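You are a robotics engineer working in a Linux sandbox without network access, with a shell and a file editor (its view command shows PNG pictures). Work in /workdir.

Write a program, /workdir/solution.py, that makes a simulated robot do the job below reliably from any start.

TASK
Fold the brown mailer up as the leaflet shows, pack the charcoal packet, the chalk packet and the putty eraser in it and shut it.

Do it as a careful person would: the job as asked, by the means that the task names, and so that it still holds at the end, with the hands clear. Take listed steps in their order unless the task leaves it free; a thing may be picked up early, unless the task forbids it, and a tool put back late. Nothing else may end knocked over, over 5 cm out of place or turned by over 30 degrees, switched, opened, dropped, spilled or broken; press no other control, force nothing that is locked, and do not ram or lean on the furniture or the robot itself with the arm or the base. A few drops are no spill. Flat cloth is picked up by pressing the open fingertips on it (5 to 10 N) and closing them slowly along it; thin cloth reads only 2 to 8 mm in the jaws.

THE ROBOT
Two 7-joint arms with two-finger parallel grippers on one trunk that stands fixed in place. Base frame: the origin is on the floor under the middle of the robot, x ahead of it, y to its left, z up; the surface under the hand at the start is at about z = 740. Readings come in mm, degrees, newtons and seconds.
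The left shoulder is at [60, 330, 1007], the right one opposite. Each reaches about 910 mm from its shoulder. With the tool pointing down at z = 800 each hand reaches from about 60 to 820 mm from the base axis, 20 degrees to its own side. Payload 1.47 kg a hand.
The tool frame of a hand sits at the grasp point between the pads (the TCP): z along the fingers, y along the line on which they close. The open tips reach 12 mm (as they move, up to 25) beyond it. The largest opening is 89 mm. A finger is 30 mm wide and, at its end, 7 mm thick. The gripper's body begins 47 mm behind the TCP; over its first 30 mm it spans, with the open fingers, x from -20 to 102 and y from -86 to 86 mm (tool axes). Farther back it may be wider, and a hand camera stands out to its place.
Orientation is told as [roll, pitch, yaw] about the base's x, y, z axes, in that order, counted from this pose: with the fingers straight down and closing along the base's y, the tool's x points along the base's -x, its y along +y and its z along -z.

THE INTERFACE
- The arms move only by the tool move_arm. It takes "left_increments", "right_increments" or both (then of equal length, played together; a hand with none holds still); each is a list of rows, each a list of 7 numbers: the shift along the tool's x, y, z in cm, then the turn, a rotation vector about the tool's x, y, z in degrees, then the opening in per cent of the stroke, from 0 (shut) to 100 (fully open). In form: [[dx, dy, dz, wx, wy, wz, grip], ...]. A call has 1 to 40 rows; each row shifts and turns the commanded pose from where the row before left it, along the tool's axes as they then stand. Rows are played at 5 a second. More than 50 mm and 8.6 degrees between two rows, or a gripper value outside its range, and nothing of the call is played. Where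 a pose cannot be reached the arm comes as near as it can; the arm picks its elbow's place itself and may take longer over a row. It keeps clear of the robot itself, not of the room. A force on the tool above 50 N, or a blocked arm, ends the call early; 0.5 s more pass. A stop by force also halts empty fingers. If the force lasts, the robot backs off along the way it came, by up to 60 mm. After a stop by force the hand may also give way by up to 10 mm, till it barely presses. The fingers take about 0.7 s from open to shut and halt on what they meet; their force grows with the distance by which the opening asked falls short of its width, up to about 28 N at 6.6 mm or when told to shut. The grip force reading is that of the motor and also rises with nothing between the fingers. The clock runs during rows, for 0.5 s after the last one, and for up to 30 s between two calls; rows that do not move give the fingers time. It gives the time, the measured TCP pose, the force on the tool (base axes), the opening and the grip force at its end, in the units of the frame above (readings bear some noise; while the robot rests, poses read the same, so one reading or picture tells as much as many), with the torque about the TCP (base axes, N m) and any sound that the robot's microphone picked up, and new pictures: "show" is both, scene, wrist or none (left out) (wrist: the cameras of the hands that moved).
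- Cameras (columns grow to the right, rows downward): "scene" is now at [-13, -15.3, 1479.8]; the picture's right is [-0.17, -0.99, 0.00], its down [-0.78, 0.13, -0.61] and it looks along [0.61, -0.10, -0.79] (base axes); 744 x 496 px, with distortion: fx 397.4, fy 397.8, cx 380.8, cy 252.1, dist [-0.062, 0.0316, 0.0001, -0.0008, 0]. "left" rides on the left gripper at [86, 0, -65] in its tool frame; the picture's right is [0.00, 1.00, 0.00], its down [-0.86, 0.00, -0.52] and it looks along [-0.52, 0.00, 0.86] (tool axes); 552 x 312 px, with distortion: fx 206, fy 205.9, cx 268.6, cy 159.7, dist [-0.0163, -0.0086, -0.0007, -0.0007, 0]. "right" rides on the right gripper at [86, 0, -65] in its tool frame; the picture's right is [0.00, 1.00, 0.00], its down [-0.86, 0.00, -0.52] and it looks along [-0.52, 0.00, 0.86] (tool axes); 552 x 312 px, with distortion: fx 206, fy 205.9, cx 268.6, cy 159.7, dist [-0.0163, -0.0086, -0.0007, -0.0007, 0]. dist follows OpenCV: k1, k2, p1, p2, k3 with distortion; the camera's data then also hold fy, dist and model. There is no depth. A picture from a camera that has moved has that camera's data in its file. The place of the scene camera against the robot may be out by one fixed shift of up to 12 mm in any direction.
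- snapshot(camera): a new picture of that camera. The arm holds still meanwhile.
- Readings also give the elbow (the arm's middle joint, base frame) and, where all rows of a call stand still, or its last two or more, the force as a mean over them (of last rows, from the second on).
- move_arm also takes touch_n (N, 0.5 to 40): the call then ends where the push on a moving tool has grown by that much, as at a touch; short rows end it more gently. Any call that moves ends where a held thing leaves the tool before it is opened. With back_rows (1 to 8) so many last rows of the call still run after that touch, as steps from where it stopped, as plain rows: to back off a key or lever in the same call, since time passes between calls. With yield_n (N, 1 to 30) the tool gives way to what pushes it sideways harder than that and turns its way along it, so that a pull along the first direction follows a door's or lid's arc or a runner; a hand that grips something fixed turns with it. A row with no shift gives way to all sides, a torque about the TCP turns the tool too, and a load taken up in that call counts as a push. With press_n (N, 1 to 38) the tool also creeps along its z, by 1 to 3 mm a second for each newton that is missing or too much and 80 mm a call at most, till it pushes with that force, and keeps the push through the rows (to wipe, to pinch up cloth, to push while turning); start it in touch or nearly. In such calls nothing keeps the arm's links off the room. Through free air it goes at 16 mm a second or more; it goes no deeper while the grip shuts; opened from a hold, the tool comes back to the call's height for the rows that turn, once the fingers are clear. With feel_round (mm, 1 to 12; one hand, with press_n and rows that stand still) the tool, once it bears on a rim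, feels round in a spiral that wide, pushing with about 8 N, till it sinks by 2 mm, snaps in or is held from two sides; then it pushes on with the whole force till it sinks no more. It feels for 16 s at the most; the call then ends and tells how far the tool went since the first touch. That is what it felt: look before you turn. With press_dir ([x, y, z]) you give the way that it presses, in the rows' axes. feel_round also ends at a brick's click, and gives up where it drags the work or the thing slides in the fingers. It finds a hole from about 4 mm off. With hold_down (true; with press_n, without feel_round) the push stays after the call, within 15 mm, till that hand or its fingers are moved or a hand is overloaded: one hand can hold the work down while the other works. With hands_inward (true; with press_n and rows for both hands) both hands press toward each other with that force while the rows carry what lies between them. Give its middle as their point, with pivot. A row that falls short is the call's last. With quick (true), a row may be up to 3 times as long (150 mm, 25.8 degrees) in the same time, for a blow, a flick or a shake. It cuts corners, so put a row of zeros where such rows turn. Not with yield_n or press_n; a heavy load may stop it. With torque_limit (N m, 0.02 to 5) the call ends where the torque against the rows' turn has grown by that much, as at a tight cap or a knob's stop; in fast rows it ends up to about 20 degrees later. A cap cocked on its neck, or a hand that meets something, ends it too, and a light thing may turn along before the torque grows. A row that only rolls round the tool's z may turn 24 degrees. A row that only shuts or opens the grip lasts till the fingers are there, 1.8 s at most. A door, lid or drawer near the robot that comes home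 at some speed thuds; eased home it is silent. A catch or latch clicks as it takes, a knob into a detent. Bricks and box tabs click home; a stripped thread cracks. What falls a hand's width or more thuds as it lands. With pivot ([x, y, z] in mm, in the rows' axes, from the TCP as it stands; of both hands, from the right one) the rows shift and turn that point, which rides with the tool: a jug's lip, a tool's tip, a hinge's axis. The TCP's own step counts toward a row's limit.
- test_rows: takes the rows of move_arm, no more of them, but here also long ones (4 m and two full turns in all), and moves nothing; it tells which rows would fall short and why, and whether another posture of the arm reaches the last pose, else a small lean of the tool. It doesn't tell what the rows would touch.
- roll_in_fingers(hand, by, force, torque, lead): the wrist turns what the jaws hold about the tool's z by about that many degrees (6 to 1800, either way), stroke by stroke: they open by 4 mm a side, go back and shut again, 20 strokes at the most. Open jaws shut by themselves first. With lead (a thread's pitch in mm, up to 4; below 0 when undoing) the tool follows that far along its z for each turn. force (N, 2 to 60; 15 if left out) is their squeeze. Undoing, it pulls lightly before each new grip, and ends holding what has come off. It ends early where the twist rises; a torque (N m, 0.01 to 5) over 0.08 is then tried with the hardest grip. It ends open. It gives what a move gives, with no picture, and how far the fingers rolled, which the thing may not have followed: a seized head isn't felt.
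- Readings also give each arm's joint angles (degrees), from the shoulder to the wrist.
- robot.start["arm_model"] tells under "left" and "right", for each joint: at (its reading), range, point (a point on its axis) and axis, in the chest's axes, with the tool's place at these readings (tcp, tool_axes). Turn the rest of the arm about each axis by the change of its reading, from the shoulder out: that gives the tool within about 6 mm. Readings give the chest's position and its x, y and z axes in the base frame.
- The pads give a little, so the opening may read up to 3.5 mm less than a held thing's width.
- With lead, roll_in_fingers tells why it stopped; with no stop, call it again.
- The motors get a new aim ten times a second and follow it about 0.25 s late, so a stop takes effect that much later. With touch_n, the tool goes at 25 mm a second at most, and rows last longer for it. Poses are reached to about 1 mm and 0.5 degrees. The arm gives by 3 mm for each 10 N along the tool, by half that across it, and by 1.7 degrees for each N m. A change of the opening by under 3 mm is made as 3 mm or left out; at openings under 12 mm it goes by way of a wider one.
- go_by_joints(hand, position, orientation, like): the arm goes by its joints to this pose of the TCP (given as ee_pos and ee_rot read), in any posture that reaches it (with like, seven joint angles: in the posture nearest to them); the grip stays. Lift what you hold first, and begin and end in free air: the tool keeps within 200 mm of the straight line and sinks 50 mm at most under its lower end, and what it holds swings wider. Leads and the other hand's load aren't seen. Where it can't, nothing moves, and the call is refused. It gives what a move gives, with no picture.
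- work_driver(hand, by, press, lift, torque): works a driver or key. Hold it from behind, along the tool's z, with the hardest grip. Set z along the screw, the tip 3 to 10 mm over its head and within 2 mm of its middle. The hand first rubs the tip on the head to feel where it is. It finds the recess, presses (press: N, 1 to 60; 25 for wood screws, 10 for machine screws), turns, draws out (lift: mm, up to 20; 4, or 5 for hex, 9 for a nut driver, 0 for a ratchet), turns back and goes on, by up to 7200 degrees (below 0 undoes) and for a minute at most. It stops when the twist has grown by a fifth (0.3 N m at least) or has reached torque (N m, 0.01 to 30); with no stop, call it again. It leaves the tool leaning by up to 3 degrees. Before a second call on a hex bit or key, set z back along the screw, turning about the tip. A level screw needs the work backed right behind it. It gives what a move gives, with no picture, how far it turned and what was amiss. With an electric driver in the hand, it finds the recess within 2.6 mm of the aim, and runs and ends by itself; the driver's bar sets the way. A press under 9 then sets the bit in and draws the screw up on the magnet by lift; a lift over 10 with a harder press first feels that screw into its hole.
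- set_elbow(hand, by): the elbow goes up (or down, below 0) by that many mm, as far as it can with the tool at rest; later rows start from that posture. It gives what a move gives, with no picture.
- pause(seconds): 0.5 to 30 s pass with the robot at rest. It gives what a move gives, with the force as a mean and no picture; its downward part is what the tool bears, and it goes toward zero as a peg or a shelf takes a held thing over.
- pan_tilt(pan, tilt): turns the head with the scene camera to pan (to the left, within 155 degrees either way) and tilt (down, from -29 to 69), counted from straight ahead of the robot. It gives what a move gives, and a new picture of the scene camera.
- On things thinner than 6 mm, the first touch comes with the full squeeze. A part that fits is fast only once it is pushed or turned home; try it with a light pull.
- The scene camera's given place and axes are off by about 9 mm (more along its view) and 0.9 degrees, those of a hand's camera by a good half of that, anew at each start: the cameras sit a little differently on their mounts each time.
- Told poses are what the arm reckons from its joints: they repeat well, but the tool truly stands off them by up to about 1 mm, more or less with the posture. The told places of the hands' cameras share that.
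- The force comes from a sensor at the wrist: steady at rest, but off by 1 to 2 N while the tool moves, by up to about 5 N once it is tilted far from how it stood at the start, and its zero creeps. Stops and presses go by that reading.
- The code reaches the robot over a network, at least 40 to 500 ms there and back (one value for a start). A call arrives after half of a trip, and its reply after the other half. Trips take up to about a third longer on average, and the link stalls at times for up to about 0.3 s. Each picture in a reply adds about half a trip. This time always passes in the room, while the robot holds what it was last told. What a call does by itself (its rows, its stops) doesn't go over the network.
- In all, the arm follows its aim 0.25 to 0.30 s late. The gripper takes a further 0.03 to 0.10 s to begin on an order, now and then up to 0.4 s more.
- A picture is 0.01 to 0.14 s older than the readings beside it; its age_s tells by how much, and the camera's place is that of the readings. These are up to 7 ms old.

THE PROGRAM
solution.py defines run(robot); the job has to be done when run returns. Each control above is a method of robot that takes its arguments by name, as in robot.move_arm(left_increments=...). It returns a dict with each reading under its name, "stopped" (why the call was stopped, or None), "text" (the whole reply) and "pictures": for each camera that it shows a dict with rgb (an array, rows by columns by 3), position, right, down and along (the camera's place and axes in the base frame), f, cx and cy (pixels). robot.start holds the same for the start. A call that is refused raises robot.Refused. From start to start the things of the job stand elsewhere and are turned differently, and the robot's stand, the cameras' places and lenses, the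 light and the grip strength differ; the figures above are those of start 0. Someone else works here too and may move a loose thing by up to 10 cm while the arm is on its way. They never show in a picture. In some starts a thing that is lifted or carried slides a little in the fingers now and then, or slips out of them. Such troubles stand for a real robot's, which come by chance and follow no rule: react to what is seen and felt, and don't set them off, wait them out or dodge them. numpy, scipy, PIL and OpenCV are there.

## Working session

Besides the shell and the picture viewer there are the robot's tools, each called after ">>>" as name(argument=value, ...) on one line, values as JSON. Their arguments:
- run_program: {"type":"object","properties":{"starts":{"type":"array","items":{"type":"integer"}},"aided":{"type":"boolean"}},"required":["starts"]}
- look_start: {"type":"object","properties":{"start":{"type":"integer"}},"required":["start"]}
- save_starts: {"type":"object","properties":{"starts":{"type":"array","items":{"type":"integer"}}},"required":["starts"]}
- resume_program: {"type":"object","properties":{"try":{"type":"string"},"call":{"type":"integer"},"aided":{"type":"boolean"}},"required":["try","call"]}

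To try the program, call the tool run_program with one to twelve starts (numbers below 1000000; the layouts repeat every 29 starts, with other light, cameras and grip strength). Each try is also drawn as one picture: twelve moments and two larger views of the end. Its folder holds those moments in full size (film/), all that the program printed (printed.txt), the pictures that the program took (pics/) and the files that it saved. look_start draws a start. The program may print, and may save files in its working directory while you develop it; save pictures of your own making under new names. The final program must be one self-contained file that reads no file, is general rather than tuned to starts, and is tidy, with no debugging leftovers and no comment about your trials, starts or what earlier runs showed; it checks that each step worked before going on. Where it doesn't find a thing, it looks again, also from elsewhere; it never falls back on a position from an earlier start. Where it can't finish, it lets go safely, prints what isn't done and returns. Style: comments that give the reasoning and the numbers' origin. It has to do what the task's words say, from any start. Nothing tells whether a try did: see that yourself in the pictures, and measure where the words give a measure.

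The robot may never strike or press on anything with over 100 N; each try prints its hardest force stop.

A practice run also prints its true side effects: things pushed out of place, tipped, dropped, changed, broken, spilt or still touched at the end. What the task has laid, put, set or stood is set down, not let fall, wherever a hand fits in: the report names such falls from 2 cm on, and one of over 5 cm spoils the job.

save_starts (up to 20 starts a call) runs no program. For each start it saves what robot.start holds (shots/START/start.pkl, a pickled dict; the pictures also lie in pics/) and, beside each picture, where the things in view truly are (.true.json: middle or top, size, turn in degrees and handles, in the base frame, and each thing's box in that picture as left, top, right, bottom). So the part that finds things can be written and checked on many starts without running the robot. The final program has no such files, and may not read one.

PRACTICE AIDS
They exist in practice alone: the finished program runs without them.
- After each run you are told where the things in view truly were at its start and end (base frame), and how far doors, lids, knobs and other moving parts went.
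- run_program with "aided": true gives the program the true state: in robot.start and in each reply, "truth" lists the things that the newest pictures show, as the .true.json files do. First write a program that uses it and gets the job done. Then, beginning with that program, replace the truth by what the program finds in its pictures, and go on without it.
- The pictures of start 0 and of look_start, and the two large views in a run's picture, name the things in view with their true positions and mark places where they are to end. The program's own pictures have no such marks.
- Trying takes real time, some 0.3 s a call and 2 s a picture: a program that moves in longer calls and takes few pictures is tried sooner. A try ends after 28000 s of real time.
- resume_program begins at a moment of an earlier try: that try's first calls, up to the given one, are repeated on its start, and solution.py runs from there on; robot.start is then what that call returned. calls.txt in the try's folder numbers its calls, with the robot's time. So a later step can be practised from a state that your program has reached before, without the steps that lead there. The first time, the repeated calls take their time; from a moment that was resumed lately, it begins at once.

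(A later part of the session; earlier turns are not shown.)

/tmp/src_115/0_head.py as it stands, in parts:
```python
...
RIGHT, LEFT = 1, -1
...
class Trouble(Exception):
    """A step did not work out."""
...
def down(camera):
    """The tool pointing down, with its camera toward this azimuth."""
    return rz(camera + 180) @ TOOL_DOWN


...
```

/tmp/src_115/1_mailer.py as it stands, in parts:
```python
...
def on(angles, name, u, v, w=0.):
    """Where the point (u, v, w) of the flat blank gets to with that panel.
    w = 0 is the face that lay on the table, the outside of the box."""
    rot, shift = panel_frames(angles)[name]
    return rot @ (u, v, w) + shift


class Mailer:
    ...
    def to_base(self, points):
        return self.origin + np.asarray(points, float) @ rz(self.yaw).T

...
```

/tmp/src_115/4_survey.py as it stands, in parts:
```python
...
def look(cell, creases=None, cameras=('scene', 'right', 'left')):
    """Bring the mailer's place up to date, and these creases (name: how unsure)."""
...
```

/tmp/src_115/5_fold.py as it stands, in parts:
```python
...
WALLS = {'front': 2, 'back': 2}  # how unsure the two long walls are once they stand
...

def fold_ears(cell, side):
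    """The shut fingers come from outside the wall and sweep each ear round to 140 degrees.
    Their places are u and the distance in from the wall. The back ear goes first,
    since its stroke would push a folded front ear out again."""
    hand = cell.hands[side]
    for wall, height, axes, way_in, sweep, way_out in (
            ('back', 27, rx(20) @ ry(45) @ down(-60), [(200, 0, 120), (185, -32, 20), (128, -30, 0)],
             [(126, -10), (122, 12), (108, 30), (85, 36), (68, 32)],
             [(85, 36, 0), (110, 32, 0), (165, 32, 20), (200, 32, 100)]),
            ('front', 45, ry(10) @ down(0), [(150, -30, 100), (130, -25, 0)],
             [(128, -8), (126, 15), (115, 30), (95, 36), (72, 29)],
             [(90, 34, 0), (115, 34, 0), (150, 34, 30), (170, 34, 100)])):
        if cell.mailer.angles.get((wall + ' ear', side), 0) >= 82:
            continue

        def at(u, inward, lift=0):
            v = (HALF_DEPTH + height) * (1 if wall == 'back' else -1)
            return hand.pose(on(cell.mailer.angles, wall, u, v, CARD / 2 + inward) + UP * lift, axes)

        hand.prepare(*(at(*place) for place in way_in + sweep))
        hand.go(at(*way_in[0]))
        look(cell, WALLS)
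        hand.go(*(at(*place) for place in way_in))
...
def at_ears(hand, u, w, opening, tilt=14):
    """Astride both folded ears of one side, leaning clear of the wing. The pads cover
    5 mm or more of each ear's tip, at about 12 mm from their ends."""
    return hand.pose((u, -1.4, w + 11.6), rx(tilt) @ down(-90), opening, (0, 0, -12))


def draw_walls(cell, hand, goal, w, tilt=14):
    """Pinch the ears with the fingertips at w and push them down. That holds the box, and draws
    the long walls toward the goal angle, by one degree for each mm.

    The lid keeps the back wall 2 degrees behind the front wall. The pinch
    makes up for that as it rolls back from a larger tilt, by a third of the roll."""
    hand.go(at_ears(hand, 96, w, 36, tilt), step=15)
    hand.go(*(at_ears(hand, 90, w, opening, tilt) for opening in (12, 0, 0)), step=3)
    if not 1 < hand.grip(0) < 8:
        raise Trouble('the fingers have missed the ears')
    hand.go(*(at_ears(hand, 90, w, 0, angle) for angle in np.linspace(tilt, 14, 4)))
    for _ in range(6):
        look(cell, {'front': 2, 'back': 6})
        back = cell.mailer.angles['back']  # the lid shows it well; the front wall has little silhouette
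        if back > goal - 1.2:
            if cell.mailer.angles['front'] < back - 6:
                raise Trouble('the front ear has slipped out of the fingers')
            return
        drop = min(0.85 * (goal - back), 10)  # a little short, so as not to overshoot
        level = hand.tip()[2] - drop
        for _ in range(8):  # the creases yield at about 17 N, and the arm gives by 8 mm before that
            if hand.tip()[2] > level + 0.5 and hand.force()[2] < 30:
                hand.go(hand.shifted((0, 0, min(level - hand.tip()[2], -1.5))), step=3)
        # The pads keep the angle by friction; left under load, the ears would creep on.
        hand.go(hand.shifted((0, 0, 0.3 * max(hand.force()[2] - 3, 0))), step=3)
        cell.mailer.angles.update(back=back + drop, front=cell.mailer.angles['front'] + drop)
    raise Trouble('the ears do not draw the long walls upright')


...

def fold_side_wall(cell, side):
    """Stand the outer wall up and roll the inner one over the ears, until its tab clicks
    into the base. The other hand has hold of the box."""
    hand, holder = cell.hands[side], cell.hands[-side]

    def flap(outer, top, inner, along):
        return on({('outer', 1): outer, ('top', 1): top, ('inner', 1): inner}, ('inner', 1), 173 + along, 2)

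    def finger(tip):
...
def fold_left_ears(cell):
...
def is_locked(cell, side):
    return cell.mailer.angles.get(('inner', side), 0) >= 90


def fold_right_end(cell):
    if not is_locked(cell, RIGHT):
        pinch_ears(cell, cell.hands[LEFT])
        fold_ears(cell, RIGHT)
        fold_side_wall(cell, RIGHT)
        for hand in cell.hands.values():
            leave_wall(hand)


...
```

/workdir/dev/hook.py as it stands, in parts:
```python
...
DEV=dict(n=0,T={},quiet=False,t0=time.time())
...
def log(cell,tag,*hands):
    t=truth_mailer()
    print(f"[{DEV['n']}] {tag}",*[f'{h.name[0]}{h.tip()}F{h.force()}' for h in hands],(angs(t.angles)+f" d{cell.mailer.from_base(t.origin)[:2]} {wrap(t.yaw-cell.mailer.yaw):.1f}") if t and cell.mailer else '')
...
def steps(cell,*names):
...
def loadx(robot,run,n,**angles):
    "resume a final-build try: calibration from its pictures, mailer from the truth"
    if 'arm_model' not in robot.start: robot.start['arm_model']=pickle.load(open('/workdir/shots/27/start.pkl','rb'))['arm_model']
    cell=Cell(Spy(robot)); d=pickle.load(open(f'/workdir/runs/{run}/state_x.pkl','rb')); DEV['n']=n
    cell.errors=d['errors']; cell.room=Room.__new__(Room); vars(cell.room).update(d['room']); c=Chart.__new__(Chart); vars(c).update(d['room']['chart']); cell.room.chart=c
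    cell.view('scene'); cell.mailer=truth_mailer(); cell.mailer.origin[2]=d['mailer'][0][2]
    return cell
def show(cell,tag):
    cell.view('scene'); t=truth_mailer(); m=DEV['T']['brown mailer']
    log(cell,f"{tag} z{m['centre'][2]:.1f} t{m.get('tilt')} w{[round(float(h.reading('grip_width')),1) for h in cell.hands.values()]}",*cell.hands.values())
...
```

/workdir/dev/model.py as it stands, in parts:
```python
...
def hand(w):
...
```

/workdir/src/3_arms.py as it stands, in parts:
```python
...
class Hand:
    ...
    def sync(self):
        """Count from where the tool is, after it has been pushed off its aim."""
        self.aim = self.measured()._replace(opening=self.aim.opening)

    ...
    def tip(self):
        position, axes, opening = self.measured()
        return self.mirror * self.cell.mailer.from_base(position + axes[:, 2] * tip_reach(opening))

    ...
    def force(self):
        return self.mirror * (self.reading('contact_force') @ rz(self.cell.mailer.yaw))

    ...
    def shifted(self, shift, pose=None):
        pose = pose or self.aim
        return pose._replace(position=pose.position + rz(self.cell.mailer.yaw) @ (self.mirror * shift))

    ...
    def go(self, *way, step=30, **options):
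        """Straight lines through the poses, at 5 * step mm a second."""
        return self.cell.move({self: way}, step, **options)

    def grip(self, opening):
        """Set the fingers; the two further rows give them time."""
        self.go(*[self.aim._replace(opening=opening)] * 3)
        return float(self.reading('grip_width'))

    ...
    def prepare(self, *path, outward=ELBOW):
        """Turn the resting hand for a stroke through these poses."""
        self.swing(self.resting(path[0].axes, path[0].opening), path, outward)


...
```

```bash
cd /workdir
python3 - <<'E'
def sub(p,old,new):
    s=open(p).read(); assert s.count(old)==1,(p,old); open(p,'w').write(s.replace(old,new))
p='src/5_fold.py'; s=open(p).read()
a=s.index('def draw_walls'); b=s.index('def fold_side_wall')
s=s[:a]+'''def close_on_ears(cell, hand, w, tilt=14):
    """Pinch the ears with the fingertips at w. The lid keeps the back wall 2 degrees behind the
    front wall; the pinch makes up for that as it rolls back from a larger tilt, by a third of the roll."""
    hand.go(at_ears(hand, 96, w, 36, tilt), step=15)
    hand.go(*(at_ears(hand, 90, w, opening, tilt) for opening in (12, 0, 0)), step=3)
    if not 1 < hand.grip(0) < 8:
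        raise Trouble('the fingers have missed the ears')
    hand.go(*(at_ears(hand, 90, w, 0, angle) for angle in np.linspace(tilt, 14, 4)))
    look(cell, {'front': 2, 'back': 6})


def draw_walls(cell, hand, goal):
    """Push the pinched ears down. That draws the long walls toward the goal angle, by one degree for each mm."""
    for _ in range(6):
        back = cell.mailer.angles['back']  # the lid shows it well; the front wall has little silhouette
        if back > goal - 1.2:
            if cell.mailer.angles['front'] < back - 6:
                raise Trouble('the front ear has slipped out of the fingers')
            return
        drop = min(0.85 * (goal - back), 10)  # a little short, so as not to overshoot
        level = hand.tip()[2] - drop
        for _ in range(8):  # the creases yield at about 17 N, and the arm gives by 8 mm before that
            if hand.tip()[2] > level + 0.5 and hand.force()[2] < 30:
                hand.go(hand.shifted((0, 0, min(level - hand.tip()[2], -1.5))), step=3)
        # The pads keep the angle by friction; left under load, the ears would creep on.
        hand.go(hand.shifted((0, 0, 0.3 * max(hand.force()[2] - 3, 0))), step=3)
        cell.mailer.angles.update(back=back + drop, front=cell.mailer.angles['front'] + drop)
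        look(cell, {'front': 2, 'back': 6})
        if cell.mailer.angles['back'] < back + drop - 6:
            break
    raise Trouble('the ears do not draw the long walls upright')


def pinch_ears(cell, hand):
    """Hold the box by the ears of one side, with the long walls drawn nearly upright."""
    hand.prepare(at_ears(hand, 110, 150, 36), at_ears(hand, 96, 25, 36, 20), at_ears(hand, 90, 5, 0))
    hand.go(at_ears(hand, 110, 150, 36))
    cell.mailer.angles.update(front=70, back=70)  # pushing the ears has splayed the walls
    look(cell, WALLS)
    hand.go(at_ears(hand, 96, 100, 36), step=15)
    try:
        close_on_ears(cell, hand, 25)
        # Closing may shift the box, and the fingertips belong at v = 1.5. By 3 mm further
        # forward they lose the back ear; as much further back, the palm jams on the front ear.
        for _ in range(2):
            if not -0.5 < hand.tip()[1] < 3:
                hand.grip(36)
                close_on_ears(cell, hand, 25)
        draw_walls(cell, hand, 82)  # any further, and the palm would bear on the front ear
    except Trouble:
        # The leaving fingers bend a lost ear open. Folding both anew also splays the walls alike again.
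        cell.mailer.angles.update({('back ear', hand.side): 70, ('front ear', hand.side): 70, 'front': 72})
        raise


def square_walls(cell, hand):
    """The side wall's top folds over the ears only if the long walls stand at 85 degrees or more,
    and beyond 90 they are in the inner wall's way. That takes a new pinch, from where they rest."""
    hand.grip(36)
    hand.sync()
    hand.go(at_ears(hand, 96, 21, 36, 20), step=5)
    cell.mailer.angles.update(front=79, back=78)
    look(cell, WALLS)
    close_on_ears(cell, hand, 21, 20)
    draw_walls(cell, hand, 87.7)


'''+s[b:]
open(p,'w').write(s)
sub(p,'''def fold_ears(cell, side):''','''def ear_is_folded(cell, wall, side):
    return cell.mailer.angles.get((wall + ' ear', side), 0) >= 82


def fold_ears(cell, side):''')
sub(p,'''        if cell.mailer.angles.get((wall + ' ear', side), 0) >= 82:
            continue
''','''        if ear_is_folded(cell, wall, side):
            continue
''')
sub(p,'''    if not is_locked(cell, RIGHT):
        pinch_ears''','''    if not all(ear_is_folded(cell, wall, LEFT) for wall in WALLS):
        fold_left_ears(cell)
    if not is_locked(cell, RIGHT):
        pinch_ears''')
E
./b.sh <<'E'
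_close=close_on_ears
def close_on_ears(cell,hand,w,tilt=14):
    if DEV['bad']:
        DEV['bad']-=1; cell.mailer.origin=cell.mailer.to_base((0,-6.5,0))
    _close(cell,hand,w,tilt); log(cell,'closed',hand)
def run(robot):
    DEV['aided']=True; DEV['loud']=True; DEV['bad']=3
    cell=loadx(robot,'115_start4193',190); cell.mailer.angles.update({('back ear',-1):82,('front ear',-1):82})
    steps(cell,'right'); show(cell,'end')
E
```

```text
(no output)
```

>>> resume_program(try="115_start4193", call=190, aided=true)

```text
start 4193: the program ran to its end; ended at 627 s after 200 calls; force stops 0; side effects: none; picture: runs/122_start4193/film.png
truly, at the start (base frame, mm): brown mailer middle [324.0, 181.0, 741.0], turned -110.0 degrees; charcoal packet middle [397.0, -120.0, 757.0], turned 45.0 degrees; brown mailer inside top [328.0, 180.0, 743.0], turned -110.0 degrees; chalk packet middle [455.0, -184.0, 757.0], turned 42.0 degrees; putty eraser middle [509.0, -245.0, 757.0], turned 39.0 degrees; goods board middle [452.0, -181.0, 750.0], turned 42.0 degrees; brown mailer right lid wing middle [449.0, 19.0, 741.0], turned to 0.0 degrees (shut 90.0, open 0.0); brown mailer left back ear middle [445.0, 257.0, 741.0], turned to 0.0 degrees (shut 90.0, open 0.0); brown mailer back wall middle [407.0, 151.0, 741.0], turned to -0.0 degrees (shut 90.0, open 0.0); brown mailer left outer wall middle [369.0, 303.0, 741.0], turned to -0.0 degrees (shut 90.0, open 0.0); brown mailer left lid wing middle [525.0, 223.0, 741.0], turned to 0.0 degrees (shut 90.0, open 0.0); brown mailer lid middle [488.0, 121.0, 741.0], turned to -0.0 degrees (shut 90.0, open 0.0); brown mailer left wall top middle [383.0, 341.0, 741.0], turned to 0.0 degrees (shut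 90.0, open 0.0); brown mailer right back ear middle [366.0, 46.0, 741.0], turned to 0.0 degrees (shut 90.0, open 0.0); brown mailer left inner wall middle [397.0, 377.0, 741.0], turned to 0.0 degrees (shut 90.0, open 0.0); brown mailer left front ear middle [282.0, 317.0, 741.0], turned to -0.0 degrees (shut 90.0, open 0.0)
truly, at the end (base frame, mm): brown mailer middle [428.0, 238.0, 741.0], turned -86.0 degrees; charcoal packet middle [398.0, -119.0, 757.0], turned 45.0 degrees; brown mailer inside top [432.0, 239.0, 743.0], turned -86.0 degrees; chalk packet middle [455.0, -184.0, 757.0], turned 42.0 degrees; putty eraser middle [510.0, -245.0, 757.0], turned 39.0 degrees; brown mailer left lid wing middle [475.0, 350.0, 863.0], turned to 0.9 degrees (shut 90.0, open 0.0); brown mailer right lid wing middle [489.0, 133.0, 863.0], turned to 0.0 degrees (shut 90.0, open 0.0); brown mailer tuck flap middle [483.0, 242.0, 947.0], turned to -0.0 degrees (shut 90.0, open 0.0); brown mailer right wall top middle [434.0, 148.0, 815.0], turned to 89.3 degrees (shut 90.0, open 0.0); brown mailer left inner wall middle [415.0, 447.0, 743.0], turned to 0.1 degrees (shut 90.0, open 0.0); brown mailer left front ear middle [394.0, 329.0, 776.0], turned to 83.7 degrees (shut 90.0, open 0.0); brown mailer lid middle [482.0, 242.0, 864.0], turned to 0.1 degrees (shut 90.0, open 0.0); brown mailer right outer wall middle [434.0, 145.0, 778.0], turned to 89.6 degrees (shut 90.0, open 0.0); brown mailer left back ear middle [452.0, 333.0, 777.0], turned to 81.0 degrees (shut 90.0, open 0.0); brown mailer left wall top middle [418.0, 408.0, 742.0], turned to 0.1 degrees (shut 90.0, open 0.0); brown mailer right back ear middle [463.0, 150.0, 777.0], turned to 89.4 degrees (shut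 90.0, open 0.0)
truly, parts that move: brown mailer right lid wing turns from 90 (shut) to 0 (open) degrees: 0 at the start, 0 to 0.1 on the way, 0 at the end; brown mailer left back ear turns from 90 (shut) to 0 (open) degrees: 0 at the start, 0 to 137.2 on the way, 81 at the end; brown mailer back wall turns from 90 (shut) to 0 (open) degrees: -0 at the start, -0 to 88.9 on the way, 88.9 at the end; brown mailer left outer wall turns from 90 (shut) to 0 (open) degrees: -0 at the start, -0 to 2.6 on the way, 0.5 at the end; brown mailer left lid wing turns from 90 (shut) to 0 (open) degrees: 0 at the start, 0 to 0.9 on the way, 0.9 at the end; brown mailer lid turns from 90 (shut) to 0 (open) degrees: -0 at the start, -0 to 0.7 on the way, 0.1 at the end; brown mailer left wall top turns from 90 (shut) to 0 (open) degrees: 0 at the start, -0.1 to 0.1 on the way, 0.1 at the end; brown mailer right back ear turns from 90 (shut) to 0 (open) degrees: 0 at the start, -1.3 to 136.7 on the way, 89.4 at the end
 F79 Lfe84 d[-0.3 -0.3] -0.4
[243] grip l 0 -> 0.0 22N
[249] look n242 s0.32  | B69 F79 Lbe69 Lfe84 d[-0.6  0.6] -0.2
[253] held r[30.3  2.3 11.8]F[ 1.6 -0.7 30.1] l[69.4 32.  38. ]F[ 0.8  0.1 -0.4] B66 F79 Lbe137 Lfe84 d[-0.9  0.5] -0.1
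[258] gauge Lbe=82 40:-203/0/-26 0:-239/0/-620 | B64 F79 Lbe81 Lfe84 d[0.3 2.2] 0.0
[264] look n277 s0.33  | B64 F79 Lbe81 Lfe84 d[0.8 0.9] -0.2
[268] held r[31.8  2.8 11.8]F[ 1.3 -0.5 29.9] l[ 72.4 -30.2  50.5]F[1.  0.7 0.3] B64 F74 Lbe81 Lfe140 d[0.7 0.9] -0.1
[273] gauge Lfe=82 40:0/0/4 0:0/0/-77 | B64 F70 Lbe81 Lfe84 d[0.1 1.6] -0.1
[283] look n404 s0.29  | B64 F70 Lbe81 Lfe84 d[-0.6  0.2] -0.3
[287] grip l 0 -> 3.1 25N
[291] look n328 s0.36  | B64 F70 Lbe86 Lfe87 d[-0.6 -0.3] -0.4
[291] closed l[92.7 -0.5 26.1]F[ 0.3  0.5 -0.1] B64 F70 Lbe86 Lfe87 d[-0.6 -0.3] -0.4
[295] grip l 0 -> 3.1 25N
[299] look n325 s0.31  | B64 F70 Lbe85 Lfe86 d[-0.2  0. ] -0.3
[299] closed l[93.5  0.1 26.7]F[-0.3  0.9  1.5] B64 F70 Lbe85 Lfe86 d[-0.2  0. ] -0.3
[305] look n329 s0.30  | B76 F84 Lbe88 Lfe88 d[-0.6 -0. ] -0.1
[311] look n399 s0.28  | B82 F90 Lbe89 Lfe89 d[-0.5 -0.1] -0.0
[317] look n269 s0.32  | B82 F91 Lbe90 Lfe90 d[-1.  -0.1] -0.1
[321] held r[67.7 22.6 31.5]F[0.2 1.2 0.6] l[91.1 -0.   9. ]F[ 1.8 -1.2  4.4] B83 F91 Rbe136 Lbe91 Lfe91 d[-2.5  1.2] 1.1
[326] gauge Rbe=82 40:-181/0/0 0:-378/-494/0 | B83 F91 Rbe80 Lbe90 Lfe90 d[-1.4 -0.4] -0.0
[332] look n302 s0.34  | B83 F91 Lbe90 Lfe90 d[-0.5 -0.1] -0.2
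[336] held r[ 72.5 -21.   45.4]F[-0.2  1.3 -0.5] l[90.   0.7  9. ]F[ 0.8 -0.6  3.1] B83 F91 Rbe80 Rfe144 Lbe89 Lfe90 d[-0.1 -1.4] -1.3
[341] gauge Rfe=82 40:0/0/0 0:0/0/0 | B83 F91 Rbe80 Rfe84 Lbe90 Lfe90 d[-1.4 -0.2] -0.2
[351] look n297 s0.36 Ri~2 | B83 F91 Ro12 Rt6 Ri6 Lbe90 Lfe90 d[-0.6  0.2] -0.3
[356] look n212 s0.40  | B77 F79 Ro10 Rt4 Ri4 Lo3 Lbe81 Lfe84 d[ 0.4 -1.2] -0.5
[359] grip l 0 -> 2.9 25N
[363] look n223 s0.65  | B76 F78 Ro12 Rt5 Ri4 Lbe90 Lfe90 d[-1.9 -3.3] 0.2
[363] closed l[91.   0.2 23.1]F[0.7 1.2 4.9] B76 F78 Ro12 Rt5 Ri4 Lbe90 Lfe90 d[-1.9 -3.3] 0.2
[369] look n298 s0.33  | B85 F86 Ro13 Rt5 Ri5 Lbe90 Lfe90 d[-1.   0.4] -0.0
[376] look n291 s0.30  | B88 F89 Ro13 Rt5 Ri5 Lbe90 Lfe90 d[-0.7  0.5] 0.0
   >382 move heard: click
   ~385 NEAR r [  28.    2.   21.  124.  -17.   45. -123.] move < go < withdraw
== right done at call 389 t=627s real=536s
ALL DONE
[390] end z741.0 t0 w[24.0, 24.0] r[256.9 -55.7 319.7]F[-0.1  0.9  0. ] l[261.6 -25.6 320.3]F[0.2 0.3 0.2] Ro90 Rt89 Ri90 Rfe90 Lbe81 Lfe84 d[-0.7 -0.2] 0.6
```

```bash
cd /workdir && wc -l src/* && cat b.sh && grep -n "is_low" -r src && sed -n 1,200p src/3_arms*
```

```text
   73 src/0_head.py
  113 src/1_mailer.py
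  206 src/2_vision.py
  335 src/3_arms.py
  214 src/4_survey.py
  397 src/5_fold.py
  357 src/6_pack.py
  130 src/7_shut.py
   36 src/8_run.py
 1861 total
#!/bin/bash
# ./b.sh <<E def run... E  : dev build;  ./b.sh final : final build
cd /workdir
if [ "$1" = final ]; then cat src/*.py > solution.py; else cat src/*.py dev/hook.py - > solution.py; fi
python3 -m py_compile solution.py && rm -rf __pycache__
src/3_arms.py:150:    def is_low(self):
src/3_arms.py:221:        if self.tip()[0] < 230 or self.is_low():
src/3_arms.py:226:            if self.is_low():  # the last joint is at its stop, and has to unwind on the way up
src/3_arms.py:239:        if self.cell.room and self.is_low():
# ------------------------------------------------------------------- the arms

Pose = namedtuple('Pose', 'position axes opening')  # of the TCP, in the base frame
WIDE = 88.9  # the largest opening
ELBOW = 45   # swung this far outward from its highest place, the elbow hides nothing and meets nothing


def tip_reach(opening):
    """How far the fingertips lie beyond the TCP. The fingers swing on links of
    55 mm, which gives the stated 12 mm when open and 25 mm at most."""
    return np.sqrt(55 ** 2 - (opening / 2 - 9) ** 2) - 29.9


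class Chain:
    """One arm's joints (in radians), to choose a posture before a stroke.

    The last joint cannot turn past 175 degrees, and most strokes run close to
    that stop. So the elbow has to be placed for the whole stroke beforehand."""

    def __init__(self, start, name, side):
        model = start['arm_model'][name]
        chest, middle = np.array(start['chest axes']).T, np.array(start['chest position'])
        self.side = side
        self.zero, self.limits = np.radians(model['at']), np.radians(model['range'])
        self.points = np.array(model['point']) @ chest.T + middle
        self.axes = np.array(model['axis']) @ chest.T
        self.axes /= np.linalg.norm(self.axes, axis=1, keepdims=True)
        self.skews = np.array([skew(axis) for axis in self.axes])
        self.tcp, self.tool = chest @ model['tcp'] + middle, chest @ np.array(model['tool_axes']).T

    def forward(self, joints):
        """The tool's place and axes, and each joint's place and axis."""
        change = (joints - self.zero)[:, None, None]
        turns = np.eye(3) + np.sin(change) * self.skews + (1 - np.cos(change)) * self.skews @ self.skews
        rot, shift, points, axes = np.eye(3), np.zeros(3), np.empty((7, 3)), np.empty((7, 3))
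        for i in range(7):
            points[i], axes[i] = rot @ self.points[i] + shift, rot @ self.axes[i]
            rot = rot @ turns[i]
            shift = points[i] - rot @ self.points[i]
        return rot @ self.tcp + shift, rot @ self.tool, points, axes

    def solve(self, pose, joints):
        """The joints for a pose, by the shortest way from those given (or None)."""
        for _ in range(30):
            position, tool, points, axes = self.forward(joints)
            # 300 mm count as one radian.
            miss = np.r_[(pose.position - position) / 300, np.radians(rotation_vector(pose.axes @ tool.T))]
            if np.abs(miss).max() < 2e-3:
                return joints
            slopes = np.vstack([np.cross(axes, position - points).T / 300, axes.T])
            step = slopes.T @ np.linalg.solve(slopes @ slopes.T + 1e-3 * np.eye(6), miss)
            joints = joints + step * min(1, 0.5 / np.abs(step).max())
        return None

    def strain(self, joints, outward):
        """Least with the elbow swung this many degrees outward from its highest
        place, the joints far from their stops, and shoulder and wrist bent."""
        _, _, points, _ = self.forward(joints)
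        line = points[4] - points[0]
        line /= np.linalg.norm(line)
        elbow, up = points[3] - points[0], UP - line * line[2]
        swivel = np.degrees(np.arctan2(elbow @ np.cross(line, up) * self.side, elbow @ up))
        room = np.degrees(np.minimum(joints - self.limits[:, 0], self.limits[:, 1] - joints))
        shoulder, wrist = np.degrees(joints[[1, 5]])
        return (((swivel - outward) / 25) ** 2 + (np.maximum(35 - room, 0) ** 2).sum() / 200
                + (max(20 - shoulder, 0) / 20) ** 2 + (max(25 - wrist, 0) / 20) ** 2
                + 100 * (room.min() < 1))

    def postures(self, path, now, outward):
        """Costs and postures for the path's first pose, the easiest for the whole path first."""
        seeds = np.random.default_rng(0).uniform((-110, 15, -120, 50, -120, 30, -175),
                                                 (110, 90, 120, 140, 120, 130, 175), (60, 7))
        found = []
        for seed in np.radians(seeds):
            first = self.solve(path[0], seed)
            if first is None:
                continue
            first = np.radians(wrap(np.degrees(first)))
            if any(np.abs(first - other).max() < 0.15 for _, other in found):
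                continue
            joints, worst = first, self.strain(first, outward)
            for pose in path[1:]:
                joints = self.solve(pose, joints) if worst < 100 else None
                if joints is None:
                    worst += 50
                    break
                worst = max(worst, self.strain(joints, outward))
            found.append((worst + 0.05 * np.abs(first - now).sum(), first))
        found.sort(key=lambda entry: entry[0])
        return [(cost, np.degrees(joints)) for cost, joints in found if cost < found[0][0] + 12]


class Hand:
    """One hand. It takes places in the mailer's frame, mirrored if it is the left."""

    def __init__(self, cell, side):
        self.cell, self.side = cell, side
        self.name = 'right' if side == RIGHT else 'left'
        self.mirror = np.array([side, 1., 1.])
        self.chain = Chain(cell.robot.start, self.name, side)
        self.aim = self.measured()  # the commanded pose, from which the next rows count
        self.posture = self.reading('joint angles')  # in which the present stroke began
        self.shunned = []  # postures in which a stroke fell short; others are tried first

    def reading(self, name):
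        return np.array(self.cell.reply[f'{self.name}_{name}'], float)

    def measured(self):
        axes = Rotation.from_euler('xyz', self.reading('ee_rot'), degrees=True).as_matrix()
        return Pose(self.reading('ee_pos'), axes @ TOOL_DOWN, float(self.reading('grip_width')))

    def sync(self):
        """Count from where the tool is, after it has been pushed off its aim."""
        self.aim = self.measured()._replace(opening=self.aim.opening)

    def pose(self, tip, axes, opening=0., point=(0, 0, 0), frame=None):
        """The pose that brings a point of the fingers (in the tool's axes, from
        the middle between the tips) to the place tip."""
        frame = frame or self.cell.mailer
        flip = np.array([1, self.side, 1])  # keeps the mirrored axes right-handed
        axes = rz(frame.yaw) @ (self.mirror[:, None] * axes * flip)
        lever = np.multiply(point, flip) + (0, 0, tip_reach(opening))
        return Pose(frame.to_base(self.mirror * tip) - axes @ lever, axes, opening)

    def tip(self):
        position, axes, opening = self.measured()
        return self.mirror * self.cell.mailer.from_base(position + axes[:, 2] * tip_reach(opening))

    def dark_parts(self):
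        """The corners of a wedge round each finger with its links, and round
        the camera with its strut, in the base frame."""
        position, axes, opening = self.measured()
        tip = tip_reach(opening)
        fingers = [[(x, side * (opening / 2 + y), z) for x in (-15, 15)
                    for y, z in ((0, tip), (8, tip), (0, -45), (46, -30), (46, -45))] for side in (1, -1)]
        camera = [(x, y, z) for y in (-16, 16)
                  for x, z in ((30, -125), (30, -100), (78, -58), (106, -70), (96, -98))]
        return [position + np.array(part) @ axes.T for part in (*fingers, camera)]

    def force(self):
        return self.mirror * (self.reading('contact_force') @ rz(self.cell.mailer.yaw))

    def pinches(self):
        """Fingers shut on nothing read a force too, but no width; the card is 3 thick."""
        return self.reading('grip_force') > 3 and self.reading('grip_width') > 1.5

    def presses(self):
        return self.force()[2] > 8

    def is_low(self):
        """Too low for a swing by the joints, which may sink by 50 mm, to clear the box's walls."""
        return self.reading('ee_pos')[2] < TABLE + 150

    def shifted(self, shift, pose=None):
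        pose = pose or self.aim
        return pose._replace(position=pose.position + rz(self.cell.mailer.yaw) @ (self.mirror * shift))

    def counts(self, way, step, degrees=8):
        """How many rows each leg of the way needs."""
        return [int(np.ceil(max(1, np.linalg.norm(b.position - a.position) / step - 1e-6,
                                np.linalg.norm(rotation_vector(a.axes.T @ b.axes)) / degrees - 1e-6)))
                for a, b in zip([self.aim, *way], way)]

    def rows(self, way, counts):
        rows = []
        for a, b, count in zip([self.aim, *way], way, counts):
            spin = rotation_vector(a.axes.T @ b.axes) / count
            for i in range(count):
                axes = a.axes @ Rotation.from_rotvec(spin * i, degrees=True).as_matrix()
                opening = a.opening + (b.opening - a.opening) * (i + 1) / count
                rows.append([float(x) for x in (*(b.position - a.position) @ axes / count / 10, *spin,
                                                np.clip(opening / WIDE * 100, 0, 100))])
        return rows

    def go(self, *way, step=30, **options):
        """Straight lines through the poses, at 5 * step mm a second."""
        return self.cell.move({self: way}, step, **options)

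    def grip(self, opening):
        """Set the fingers; the two further rows give them time."""
        self.go(*[self.aim._replace(opening=opening)] * 3)
        return float(self.reading('grip_width'))

    def press(self, newtons):
        """Push straight down and keep pushing. Sideways strain would later drag
        the card along, so the aim gives way to it (the arm yields 0.7 mm per N)."""
        options = dict(press_n=newtons, hold_down=True, press_dir=(-UP @ self.aim.axes).tolist())
        self.go(*[self.aim] * 6, **options)
        for _ in range(2):
            sideways = self.force() * (1, 1, 0)
            if np.linalg.norm(sideways) > 2.5:
                self.go(*[self.shifted(0.7 * sideways)] * 4, **options)

    def release(self):
        """End a push. Under 30 N the aim lies up to 20 mm below the tool, hence the long way up."""
        self.go(self.shifted((0, 0, 35)), step=10)
        self.sync()

    def resting(self, axes, opening):
        """Room to turn the hand any way: beside the mailer, and so high that a swing
```

```bash
cd /workdir && sed -n 200,335p src/3_arms*; cat src/4_survey.py
```

```text
        """Room to turn the hand any way: beside the mailer, and so high that a swing
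        by the joints, which may sink by 50 mm, clears the raised lid (240) and the leaflet (265)."""
        x, y, z = self.cell.mailer.origin
        tip = np.array([np.clip(x - 40, 380, 440), y - 260 * self.side, z + 320])
        return Pose(tip - axes[:, 2] * tip_reach(opening), axes, opening)

    def withdraw(self, *shifts):
        """Leave the card by these shifts from where the hand is, then go to rest."""
        self.sync()
        if shifts:
            self.go(*map(self.shifted, shifts), step=20, exact=False)
        self.go(self.resting(self.aim.axes, self.aim.opening), step=45, exact=False)

    def let_go(self):
        """Get free of whatever the hand presses or pinches: open, and back out along the fingers."""
        for _ in range(3):
            if self.pinches():
                self.grip(min(self.reading('grip_width') + 15, WIDE))
        if self.presses():
            self.release()
        self.sync()
        if self.tip()[0] < 230 or self.is_low():
            behind = self.aim.position - 110 * self.aim.axes[:, 2]
            self.go(self.aim._replace(position=behind), step=15, exact=False)
        self.withdraw()
        for _ in range(3):
            if self.is_low():  # the last joint is at its stop, and has to unwind on the way up
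                axes = self.aim.axes @ rz(-30 * np.sign(self.reading('joint angles')[6]))
                self.go(self.shifted((0, 0, 40))._replace(axes=axes), step=10, exact=False)
                self.withdraw()

    def postures(self, path, outward=ELBOW):
        return self.chain.postures(path, np.radians(self.reading('joint angles')), outward)

    def effort(self, path):
        return min([cost for cost, _ in self.postures(path)], default=np.inf)

    def swing(self, pose, path=(), outward=ELBOW):
        """Go to a pose in free air by the joints, in a posture that suits the path after it."""
        if self.cell.room and self.is_low():
            raise Trouble(f'the {self.name} hand has not got clear')
        if abs(pose.opening - self.aim.opening) > 1:
            self.grip(pose.opening)
        turn_angles = Rotation.from_matrix(pose.axes @ TOOL_DOWN).as_euler('xyz', degrees=True)
        choice = [joints for _, joints in self.postures([pose, *path], outward)[:5]]
        choice.sort(key=lambda joints: any(np.abs(joints - poor).max() < 20 for poor in self.shunned))
        for self.posture in choice:
            try:
                self.cell.call('go_by_joints', hand=self.name, position=pose.position.tolist(),
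                               orientation=turn_angles.tolist(), like=self.posture.tolist())
            except Trouble:
                continue
            self.sync()
            if self.cell.reply['stopped']:
                raise Trouble(self.cell.reply['stopped'])
            if not path or self.gets_through(path):
                return
        raise Trouble(f'the {self.name} arm finds no posture for its next stroke')

    def gets_through(self, path):
        rows = {f'{self.name}_increments': self.rows(path, [1] * len(path))}
        return 'every row is in reach' in self.cell.ask('test_rows', **rows)['text']

    def prepare(self, *path, outward=ELBOW):
        """Turn the resting hand for a stroke through these poses."""
        self.swing(self.resting(path[0].axes, path[0].opening), path, outward)


class Cell:
    """The robot, its latest readings, and what it knows of its cameras and the mailer."""

    def __init__(self, robot):
        self.robot, self.reply = robot, robot.start
        self.hands = {side: Hand(self, side) for side in (RIGHT, LEFT)}
        self.errors = {camera: np.zeros(6) for camera in ('scene', 'right', 'left')}
        self.mailer = None
        self.room = None
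        self.clicks = 0

    def ask(self, control, **arguments):
        try:
            return getattr(self.robot, control)(**arguments)
        except self.robot.Refused as refusal:
            raise Trouble(f'{control} was refused: {refusal}') from refusal

    def call(self, control, **arguments):
        """Use a control that gives new readings."""
        self.reply = self.ask(control, **arguments)
        self.clicks += bool(re.search(r'heard:.*click', self.reply['text']))
        return self.reply

    def wait(self, seconds):
        self.call('pause', seconds=seconds)

    def let_go(self):
        """The hand that holds the box leaves last, or the other might carry it off."""
        for hand in sorted(self.hands.values(), key=lambda hand: hand.pinches() or hand.presses()):
            with suppress(Trouble):
                hand.let_go()

    def view(self, camera):
        return View(self.ask('snapshot', camera=camera)['pictures'][camera], self.errors[camera])

    def move(self, ways, step=30, exact=True, holding=False, **options):
        """Move one hand, or both in step. exact: the poses have to be reached.
        holding: something is carried, so that its loss ends the move."""
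        while True:
            counts = np.max([hand.counts(way, step) for hand, way in ways.items()], axis=0)
            rows = {hand: hand.rows(way, counts) for hand, way in ways.items()}
            for first in range(0, counts.sum(), 40):  # a call takes 40 rows
                reply = self.call('move_arm', **options, **{
                    f'{hand.name}_increments': rows[hand][first:first + 40] for hand in ways})
                stop, short = reply['stopped'] or '', 'out of reach' in reply['text']
                if stop or short:
                    break
            row = re.search(r'stopped in row (\d+)', reply['text'])
            done = min(first + (int(row[1]) if row else 40), counts.sum())
            for hand, way in ways.items():
                hand.aim = way[-1]._replace(opening=rows[hand][done - 1][6] / 100 * WIDE)
                if stop or short or 'press_n' in options:
                    hand.sync()
            if 'left the tool' not in stop:
                break
            if holding:
                raise Trouble('it has slipped out of the fingers')
            # Card that springs off a finger ends a call as a lost thing does: go on.
            leg = np.searchsorted(np.cumsum(counts), done)
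            ways = {hand: way[leg:] for hand, way in ways.items()}
        if stop and 'as was asked' not in stop:  # a touch that was asked for is no trouble
            raise Trouble(stop)
        if short and exact:
            for hand in ways:
                hand.shunned.append(hand.posture)
            raise Trouble('a pose was out of reach')


# ---------------------------------------------- finding and placing the mailer

TABLE = 740.  # the stated height of the table
SHOULDERS = {LEFT: (60, 330), RIGHT: (60, -330)}  # as stated
FRONT_WRIST = (30, -225)  # (u, v) of the right wrist while a finger is under the front wall
# How far a camera may sit off its stated place (mm) and axes (degrees), as stated.
UNSURE = {'scene': (12, 0.7), 'right': (4, 0.5), 'left': (4, 0.5)}


def mismatch(view, mailer):
    """The share of the mailer's silhouette in which the picture shows table.
    A hand in the way does not count, as it is not green."""
    inside = cv2.erode(view.silhouette(mailer), disc(2)) > 0
    return view.table[inside].mean() if inside.any() else 0.


def agrees(fit, views):
    return fit.count >= 40 and fit.spread < 0.8 and mismatch(views[0], fit.mailers[0]) < 0.04


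def look(cell, creases=None, cameras=('scene', 'right', 'left')):
    """Bring the mailer's place up to date, and these creases (name: how unsure)."""
    for _ in range(3):
        views = [cell.view(camera) for camera in cameras]
        fit = fit_mailers([(cell.mailer, views)], creases)
        if not agrees(fit, views):
            # Somebody may have moved it, by up to 10 cm.
            guess = search_mailer(views[0], cell.mailer, 140, np.arange(-45, 46, 3))
            fit = fit_mailers([(guess, views)], creases)
        if agrees(fit, views):
            cell.mailer = fit.mailers[0]
            return fit
    raise Trouble('the mailer is not where or as it should be')


def gauge(cell, name, angles, creases=None):
    """Of these angles for a crease, the one at which the silhouettes hold most card and least
    table. Wood looks like card, so card counts only with bare table behind it. The first
    angle is the one aimed at; another has to be better by more than blur could make it."""
    views = [cell.view(camera) for camera in ('scene', 'right', 'left')]
    evidence = [view.card * cell.room.is_bare(view.ground(TABLE)) - view.table for view in views]
    # The stroke may have shifted the mailer; the edges of its other panels tell by how much.
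    cell.mailer.angles[name] = angles[0]
    cell.mailer = fit_mailers([(cell.mailer, views)], creases).mailers[0]

    def content(angle):
        trial = Mailer(cell.mailer.origin, cell.mailer.yaw, {**cell.mailer.angles, name: angle})
        pixels = sum((view.silhouette(trial) * score).sum() for view, score in zip(views, evidence))
        return pixels + 40 * (angle == angles[0])

    cell.mailer.angles[name] = max(angles, key=content)
    return cell.mailer.angles[name]


def find_blank(cell):
    """Search the table for the flat blank; turn the head further if it is not there."""
    for pan in (5, 30, -20):
        cell.call('pan_tilt', pan=pan, tilt=58)
        view = cell.view('scene')
        anywhere = Mailer((*(rz(pan) @ (430, 100, 0))[:2], TABLE), 0)
        guess = search_mailer(view, anywhere, 400, np.arange(0, 360, 4))
        view.error[:] = 0
        fit = fit_mailers([(guess, [view])], errors=[(view.error, UNSURE['scene'])])
        if agrees(fit, [view]):
            cell.mailer = fit.mailers[0]
            cell.mailer.yaw = wrap(cell.mailer.yaw)
            return view
    raise Trouble('no flat mailer in sight')


def calibrate(cell):
    """Learn how the three cameras really sit, with the blank as the target: a
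    hand camera's error turns with the hand, the blank does not. Gives the scene views."""
    x, y, z = cell.mailer.origin
    frame = Mailer((np.clip(x, 380, 470), np.clip(y, 60, 220), z), -90)
    views, scenes = [], []
    for tip, camera in (((135, 50, 150), 90), ((135, -30, 130), -90), ((190, -20, 190), 0)):
        for hand in cell.hands.values():
            hand.swing(hand.pose(tip, down(camera), WIDE, frame=frame))
        views += [cell.view(hand.name) for hand in cell.hands.values()]
        scenes.append(cell.view('scene'))
    for error in cell.errors.values():
        error[:] = 0
    # Until then the scene camera may be 35 mm out, so the hands' cameras go first.
    guess = search_mailer(views[-1], cell.mailer, 140, np.arange(-45, 46, 3))
    errors = [(cell.errors[camera], unsure) for camera, unsure in UNSURE.items()]
    guess = fit_mailers([(guess, views)], errors=errors[1:], reaches=(14, 10, 6, 3)).mailers[0]
    fit = fit_mailers([(guess, views + scenes)], errors=errors, reaches=(14, 10, 6, 3, 2, 2))
    cell.mailer = fit.mailers[0]
    if fit.spread > 0.5 or max(mismatch(view, cell.mailer) for view in views + scenes) > 0.04:
        raise Trouble('the pictures of the blank do not agree')
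    return scenes


class Room:
    """How far each place on the table is from its edge and from the things on it."""

    def __init__(self, views, mailer):
        self.chart = Chart((550, 150, mailer.origin[2]), np.array([450, 750]), 4)
        # Free is what any picture shows as table or blank; the arms moved in between.
        free = np.any([self.chart.warp(view, view.table | (view.silhouette(mailer) > 0)) > 0.5
                       for view in views], axis=0).astype(np.uint8)
        free = cv2.morphologyEx(free, cv2.MORPH_CLOSE, disc(2))
        green = np.any([self.chart.warp(view, view.table) > 0.5 for view in views], axis=0)
        green = cv2.morphologyEx(green.astype(np.uint8), cv2.MORPH_OPEN, disc(4))
        _, labels, stats, _ = cv2.connectedComponentsWithStats(green)
        top = (labels > 0) & (stats[labels, cv2.CC_STAT_AREA] > stats[1:, cv2.CC_STAT_AREA].max() / 5)
        top = fill(free.shape, [cv2.convexHull(cv2.findNonZero(top.astype(np.uint8)))[:, 0]])
        things = cv2.morphologyEx(cv2.erode(top, disc(3)) & (1 - free), cv2.MORPH_OPEN, disc(3))
        self.from_edge, self.from_things = (self.depth(mask) for mask in (top, 1 - things))

    def depth(self, mask):
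        inside, outside = (cv2.distanceTransform(m, cv2.DIST_L2, 5) for m in (mask, 1 - mask))
        return (inside - outside) * self.chart.pitch

    def is_bare(self, points):
        bare = np.minimum(self.from_edge, self.from_things) > 12
        return sample(bare, self.chart.cells(points).clip(-9, 9e3))

    @staticmethod
    def spots(places, points):
        """For each place (x, y, yaw) of the mailer, where these points (u, v) of it lie."""
        angles = np.radians(places[:, 2:])
        spots = places[:, :1] + 1j * places[:, 1:2] + np.exp(1j * angles) * (np.array(points) @ (1, 1j))
        return np.stack([spots.real, spots.imag], -1)

    def least(self, distances, places, points):
        columns, rows = np.round(self.chart.cells(self.spots(places, points))).astype(int).T
        return distances[rows.clip(0, len(distances) - 1), columns.clip(0, distances.shape[1] - 1)].min(0)

    def best_place(self, wish, on_table, clear, wrists):
        """The place nearest the wish (x, y) that has the points on_table on the table, the
        points clear 15 mm from other things, and the wrists 195 mm from the left shoulder,
        which the arms keep away from. A missing mm weighs 10 of distance."""
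        places = np.stack(np.meshgrid(np.arange(300, 560, 5.), np.arange(0, 340, 5.),
                                      np.arange(-110, -69, 5.)), -1).reshape(-1, 3)
        from_shoulder = np.linalg.norm(self.spots(places, wrists) - SHOULDERS[LEFT], axis=2).min(1)
        cost = (np.linalg.norm((places - (*wish, -90)) * (3, 1, 8), axis=1)
                + 10 * np.maximum(8 - self.least(self.from_edge, places, on_table), 0)
                + 10 * np.maximum(15 - self.least(self.from_things, places, clear), 0)
                + 10 * np.maximum(195 - from_shoulder, 0))
        return places[cost.argmin()]

    def route(self, start, end, outline):
        """Places from start to end, by the one detour that best keeps the outline off other things."""
        detours = np.stack(np.meshgrid(np.arange(-80, 81, 20.), np.arange(-80, 81, 20.),
                                       np.array([-0.4, 0, 0.4]) * (end - start)[2]), -1).reshape(-1, 3)
        share = np.linspace(0, 1, 9)[1:, None]
        routes = start + share * (end - start) + (1 - np.abs(2 * share - 1)) * detours[:, None]
        gaps = self.least(self.from_things, routes.reshape(-1, 3), outline).reshape(len(routes), -1)
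        cost = np.linalg.norm(detours, axis=1) + 5 * np.maximum(12 - gaps, 0).sum(1)
        return routes[cost.argmin()]


def outline_of(mailer):
    """The rim of the panels that lie flat, as points (u, v)."""
    points = mailer.from_base(edge_points(mailer, slice(None), EDGE_PLACE))
    return points[points[:, 2] < 25, :2][::3]


def slide(cell, target, spot, creases=None):
    """Drag the mailer to the target (x, y, yaw) under two fingertips, pressed on
    its side flaps at u = +-spot: they grip the card better than the table does.
    It lags behind them, hence several pulls; the strokes allow for what is left."""
    hands = cell.hands.values()
    # Close to the robot, an upright hand would fold its arm too tightly.
    axes = lean(90, np.interp(min(cell.mailer.origin[0], target[0]), (300, 420), (18, 0)), 180)

    def here():
        return np.array([*cell.mailer.origin[:2], cell.mailer.yaw])

    def over(hand, w, place=None):
        x, y, yaw = here() if place is None else place
        return hand.pose((spot, 0, w), axes, frame=Mailer((x, y, cell.mailer.origin[2]), yaw))

    def arrived():
        return np.linalg.norm((here() - target) * (1, 1, 3)) < 10

    if arrived():
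        return
    for hand in hands:
        hand.prepare(over(hand, 110), over(hand, CARD), over(hand, CARD, target), over(hand, 110, target))
    cell.move({hand: [over(hand, 110), over(hand, 50)] for hand in hands})
    look(cell, creases)
    for _ in range(4):
        route = cell.room.route(here(), target, outline_of(cell.mailer))
        cell.move({hand: [over(hand, 50), over(hand, CARD + 3)] for hand in hands}, 10)
        cell.move({hand: [hand.aim] * 6 for hand in hands}, press_n=8)
        cell.move({hand: [over(hand, hand.tip()[2], place) for place in route] for hand in hands},
                  8, press_n=8)
        cell.mailer.origin[:2], cell.mailer.yaw = target[:2], target[2]
        cell.move({hand: [over(hand, 50)] for hand in hands}, 10)
        look(cell, creases)
        for hand in hands:
            hand.sync()
        if arrived():
            break
    for hand in hands:
        hand.withdraw((0, 0, 60))


def survey(cell):
    """Clear the view, find the blank, calibrate on it and lay it square to the robot."""
    for hand in cell.hands.values():
        hand.swing(Pose(np.array([380., 60 - 480 * hand.side, TABLE + 260]), down(0), WIDE))
    scenes = [find_blank(cell), *calibrate(cell)]
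    cell.room = Room(scenes, cell.mailer)
    outline = outline_of(cell.mailer)
    # A fingertip has to stand before the front wall, and a hand has to pass behind the tuck.
    target = cell.room.best_place((450, 120), [*outline, (30, -142)],
                                  [*outline, *((u, 305) for u in range(-200, 81, 40))], [FRONT_WRIST])
    slide(cell, target, 130)
```

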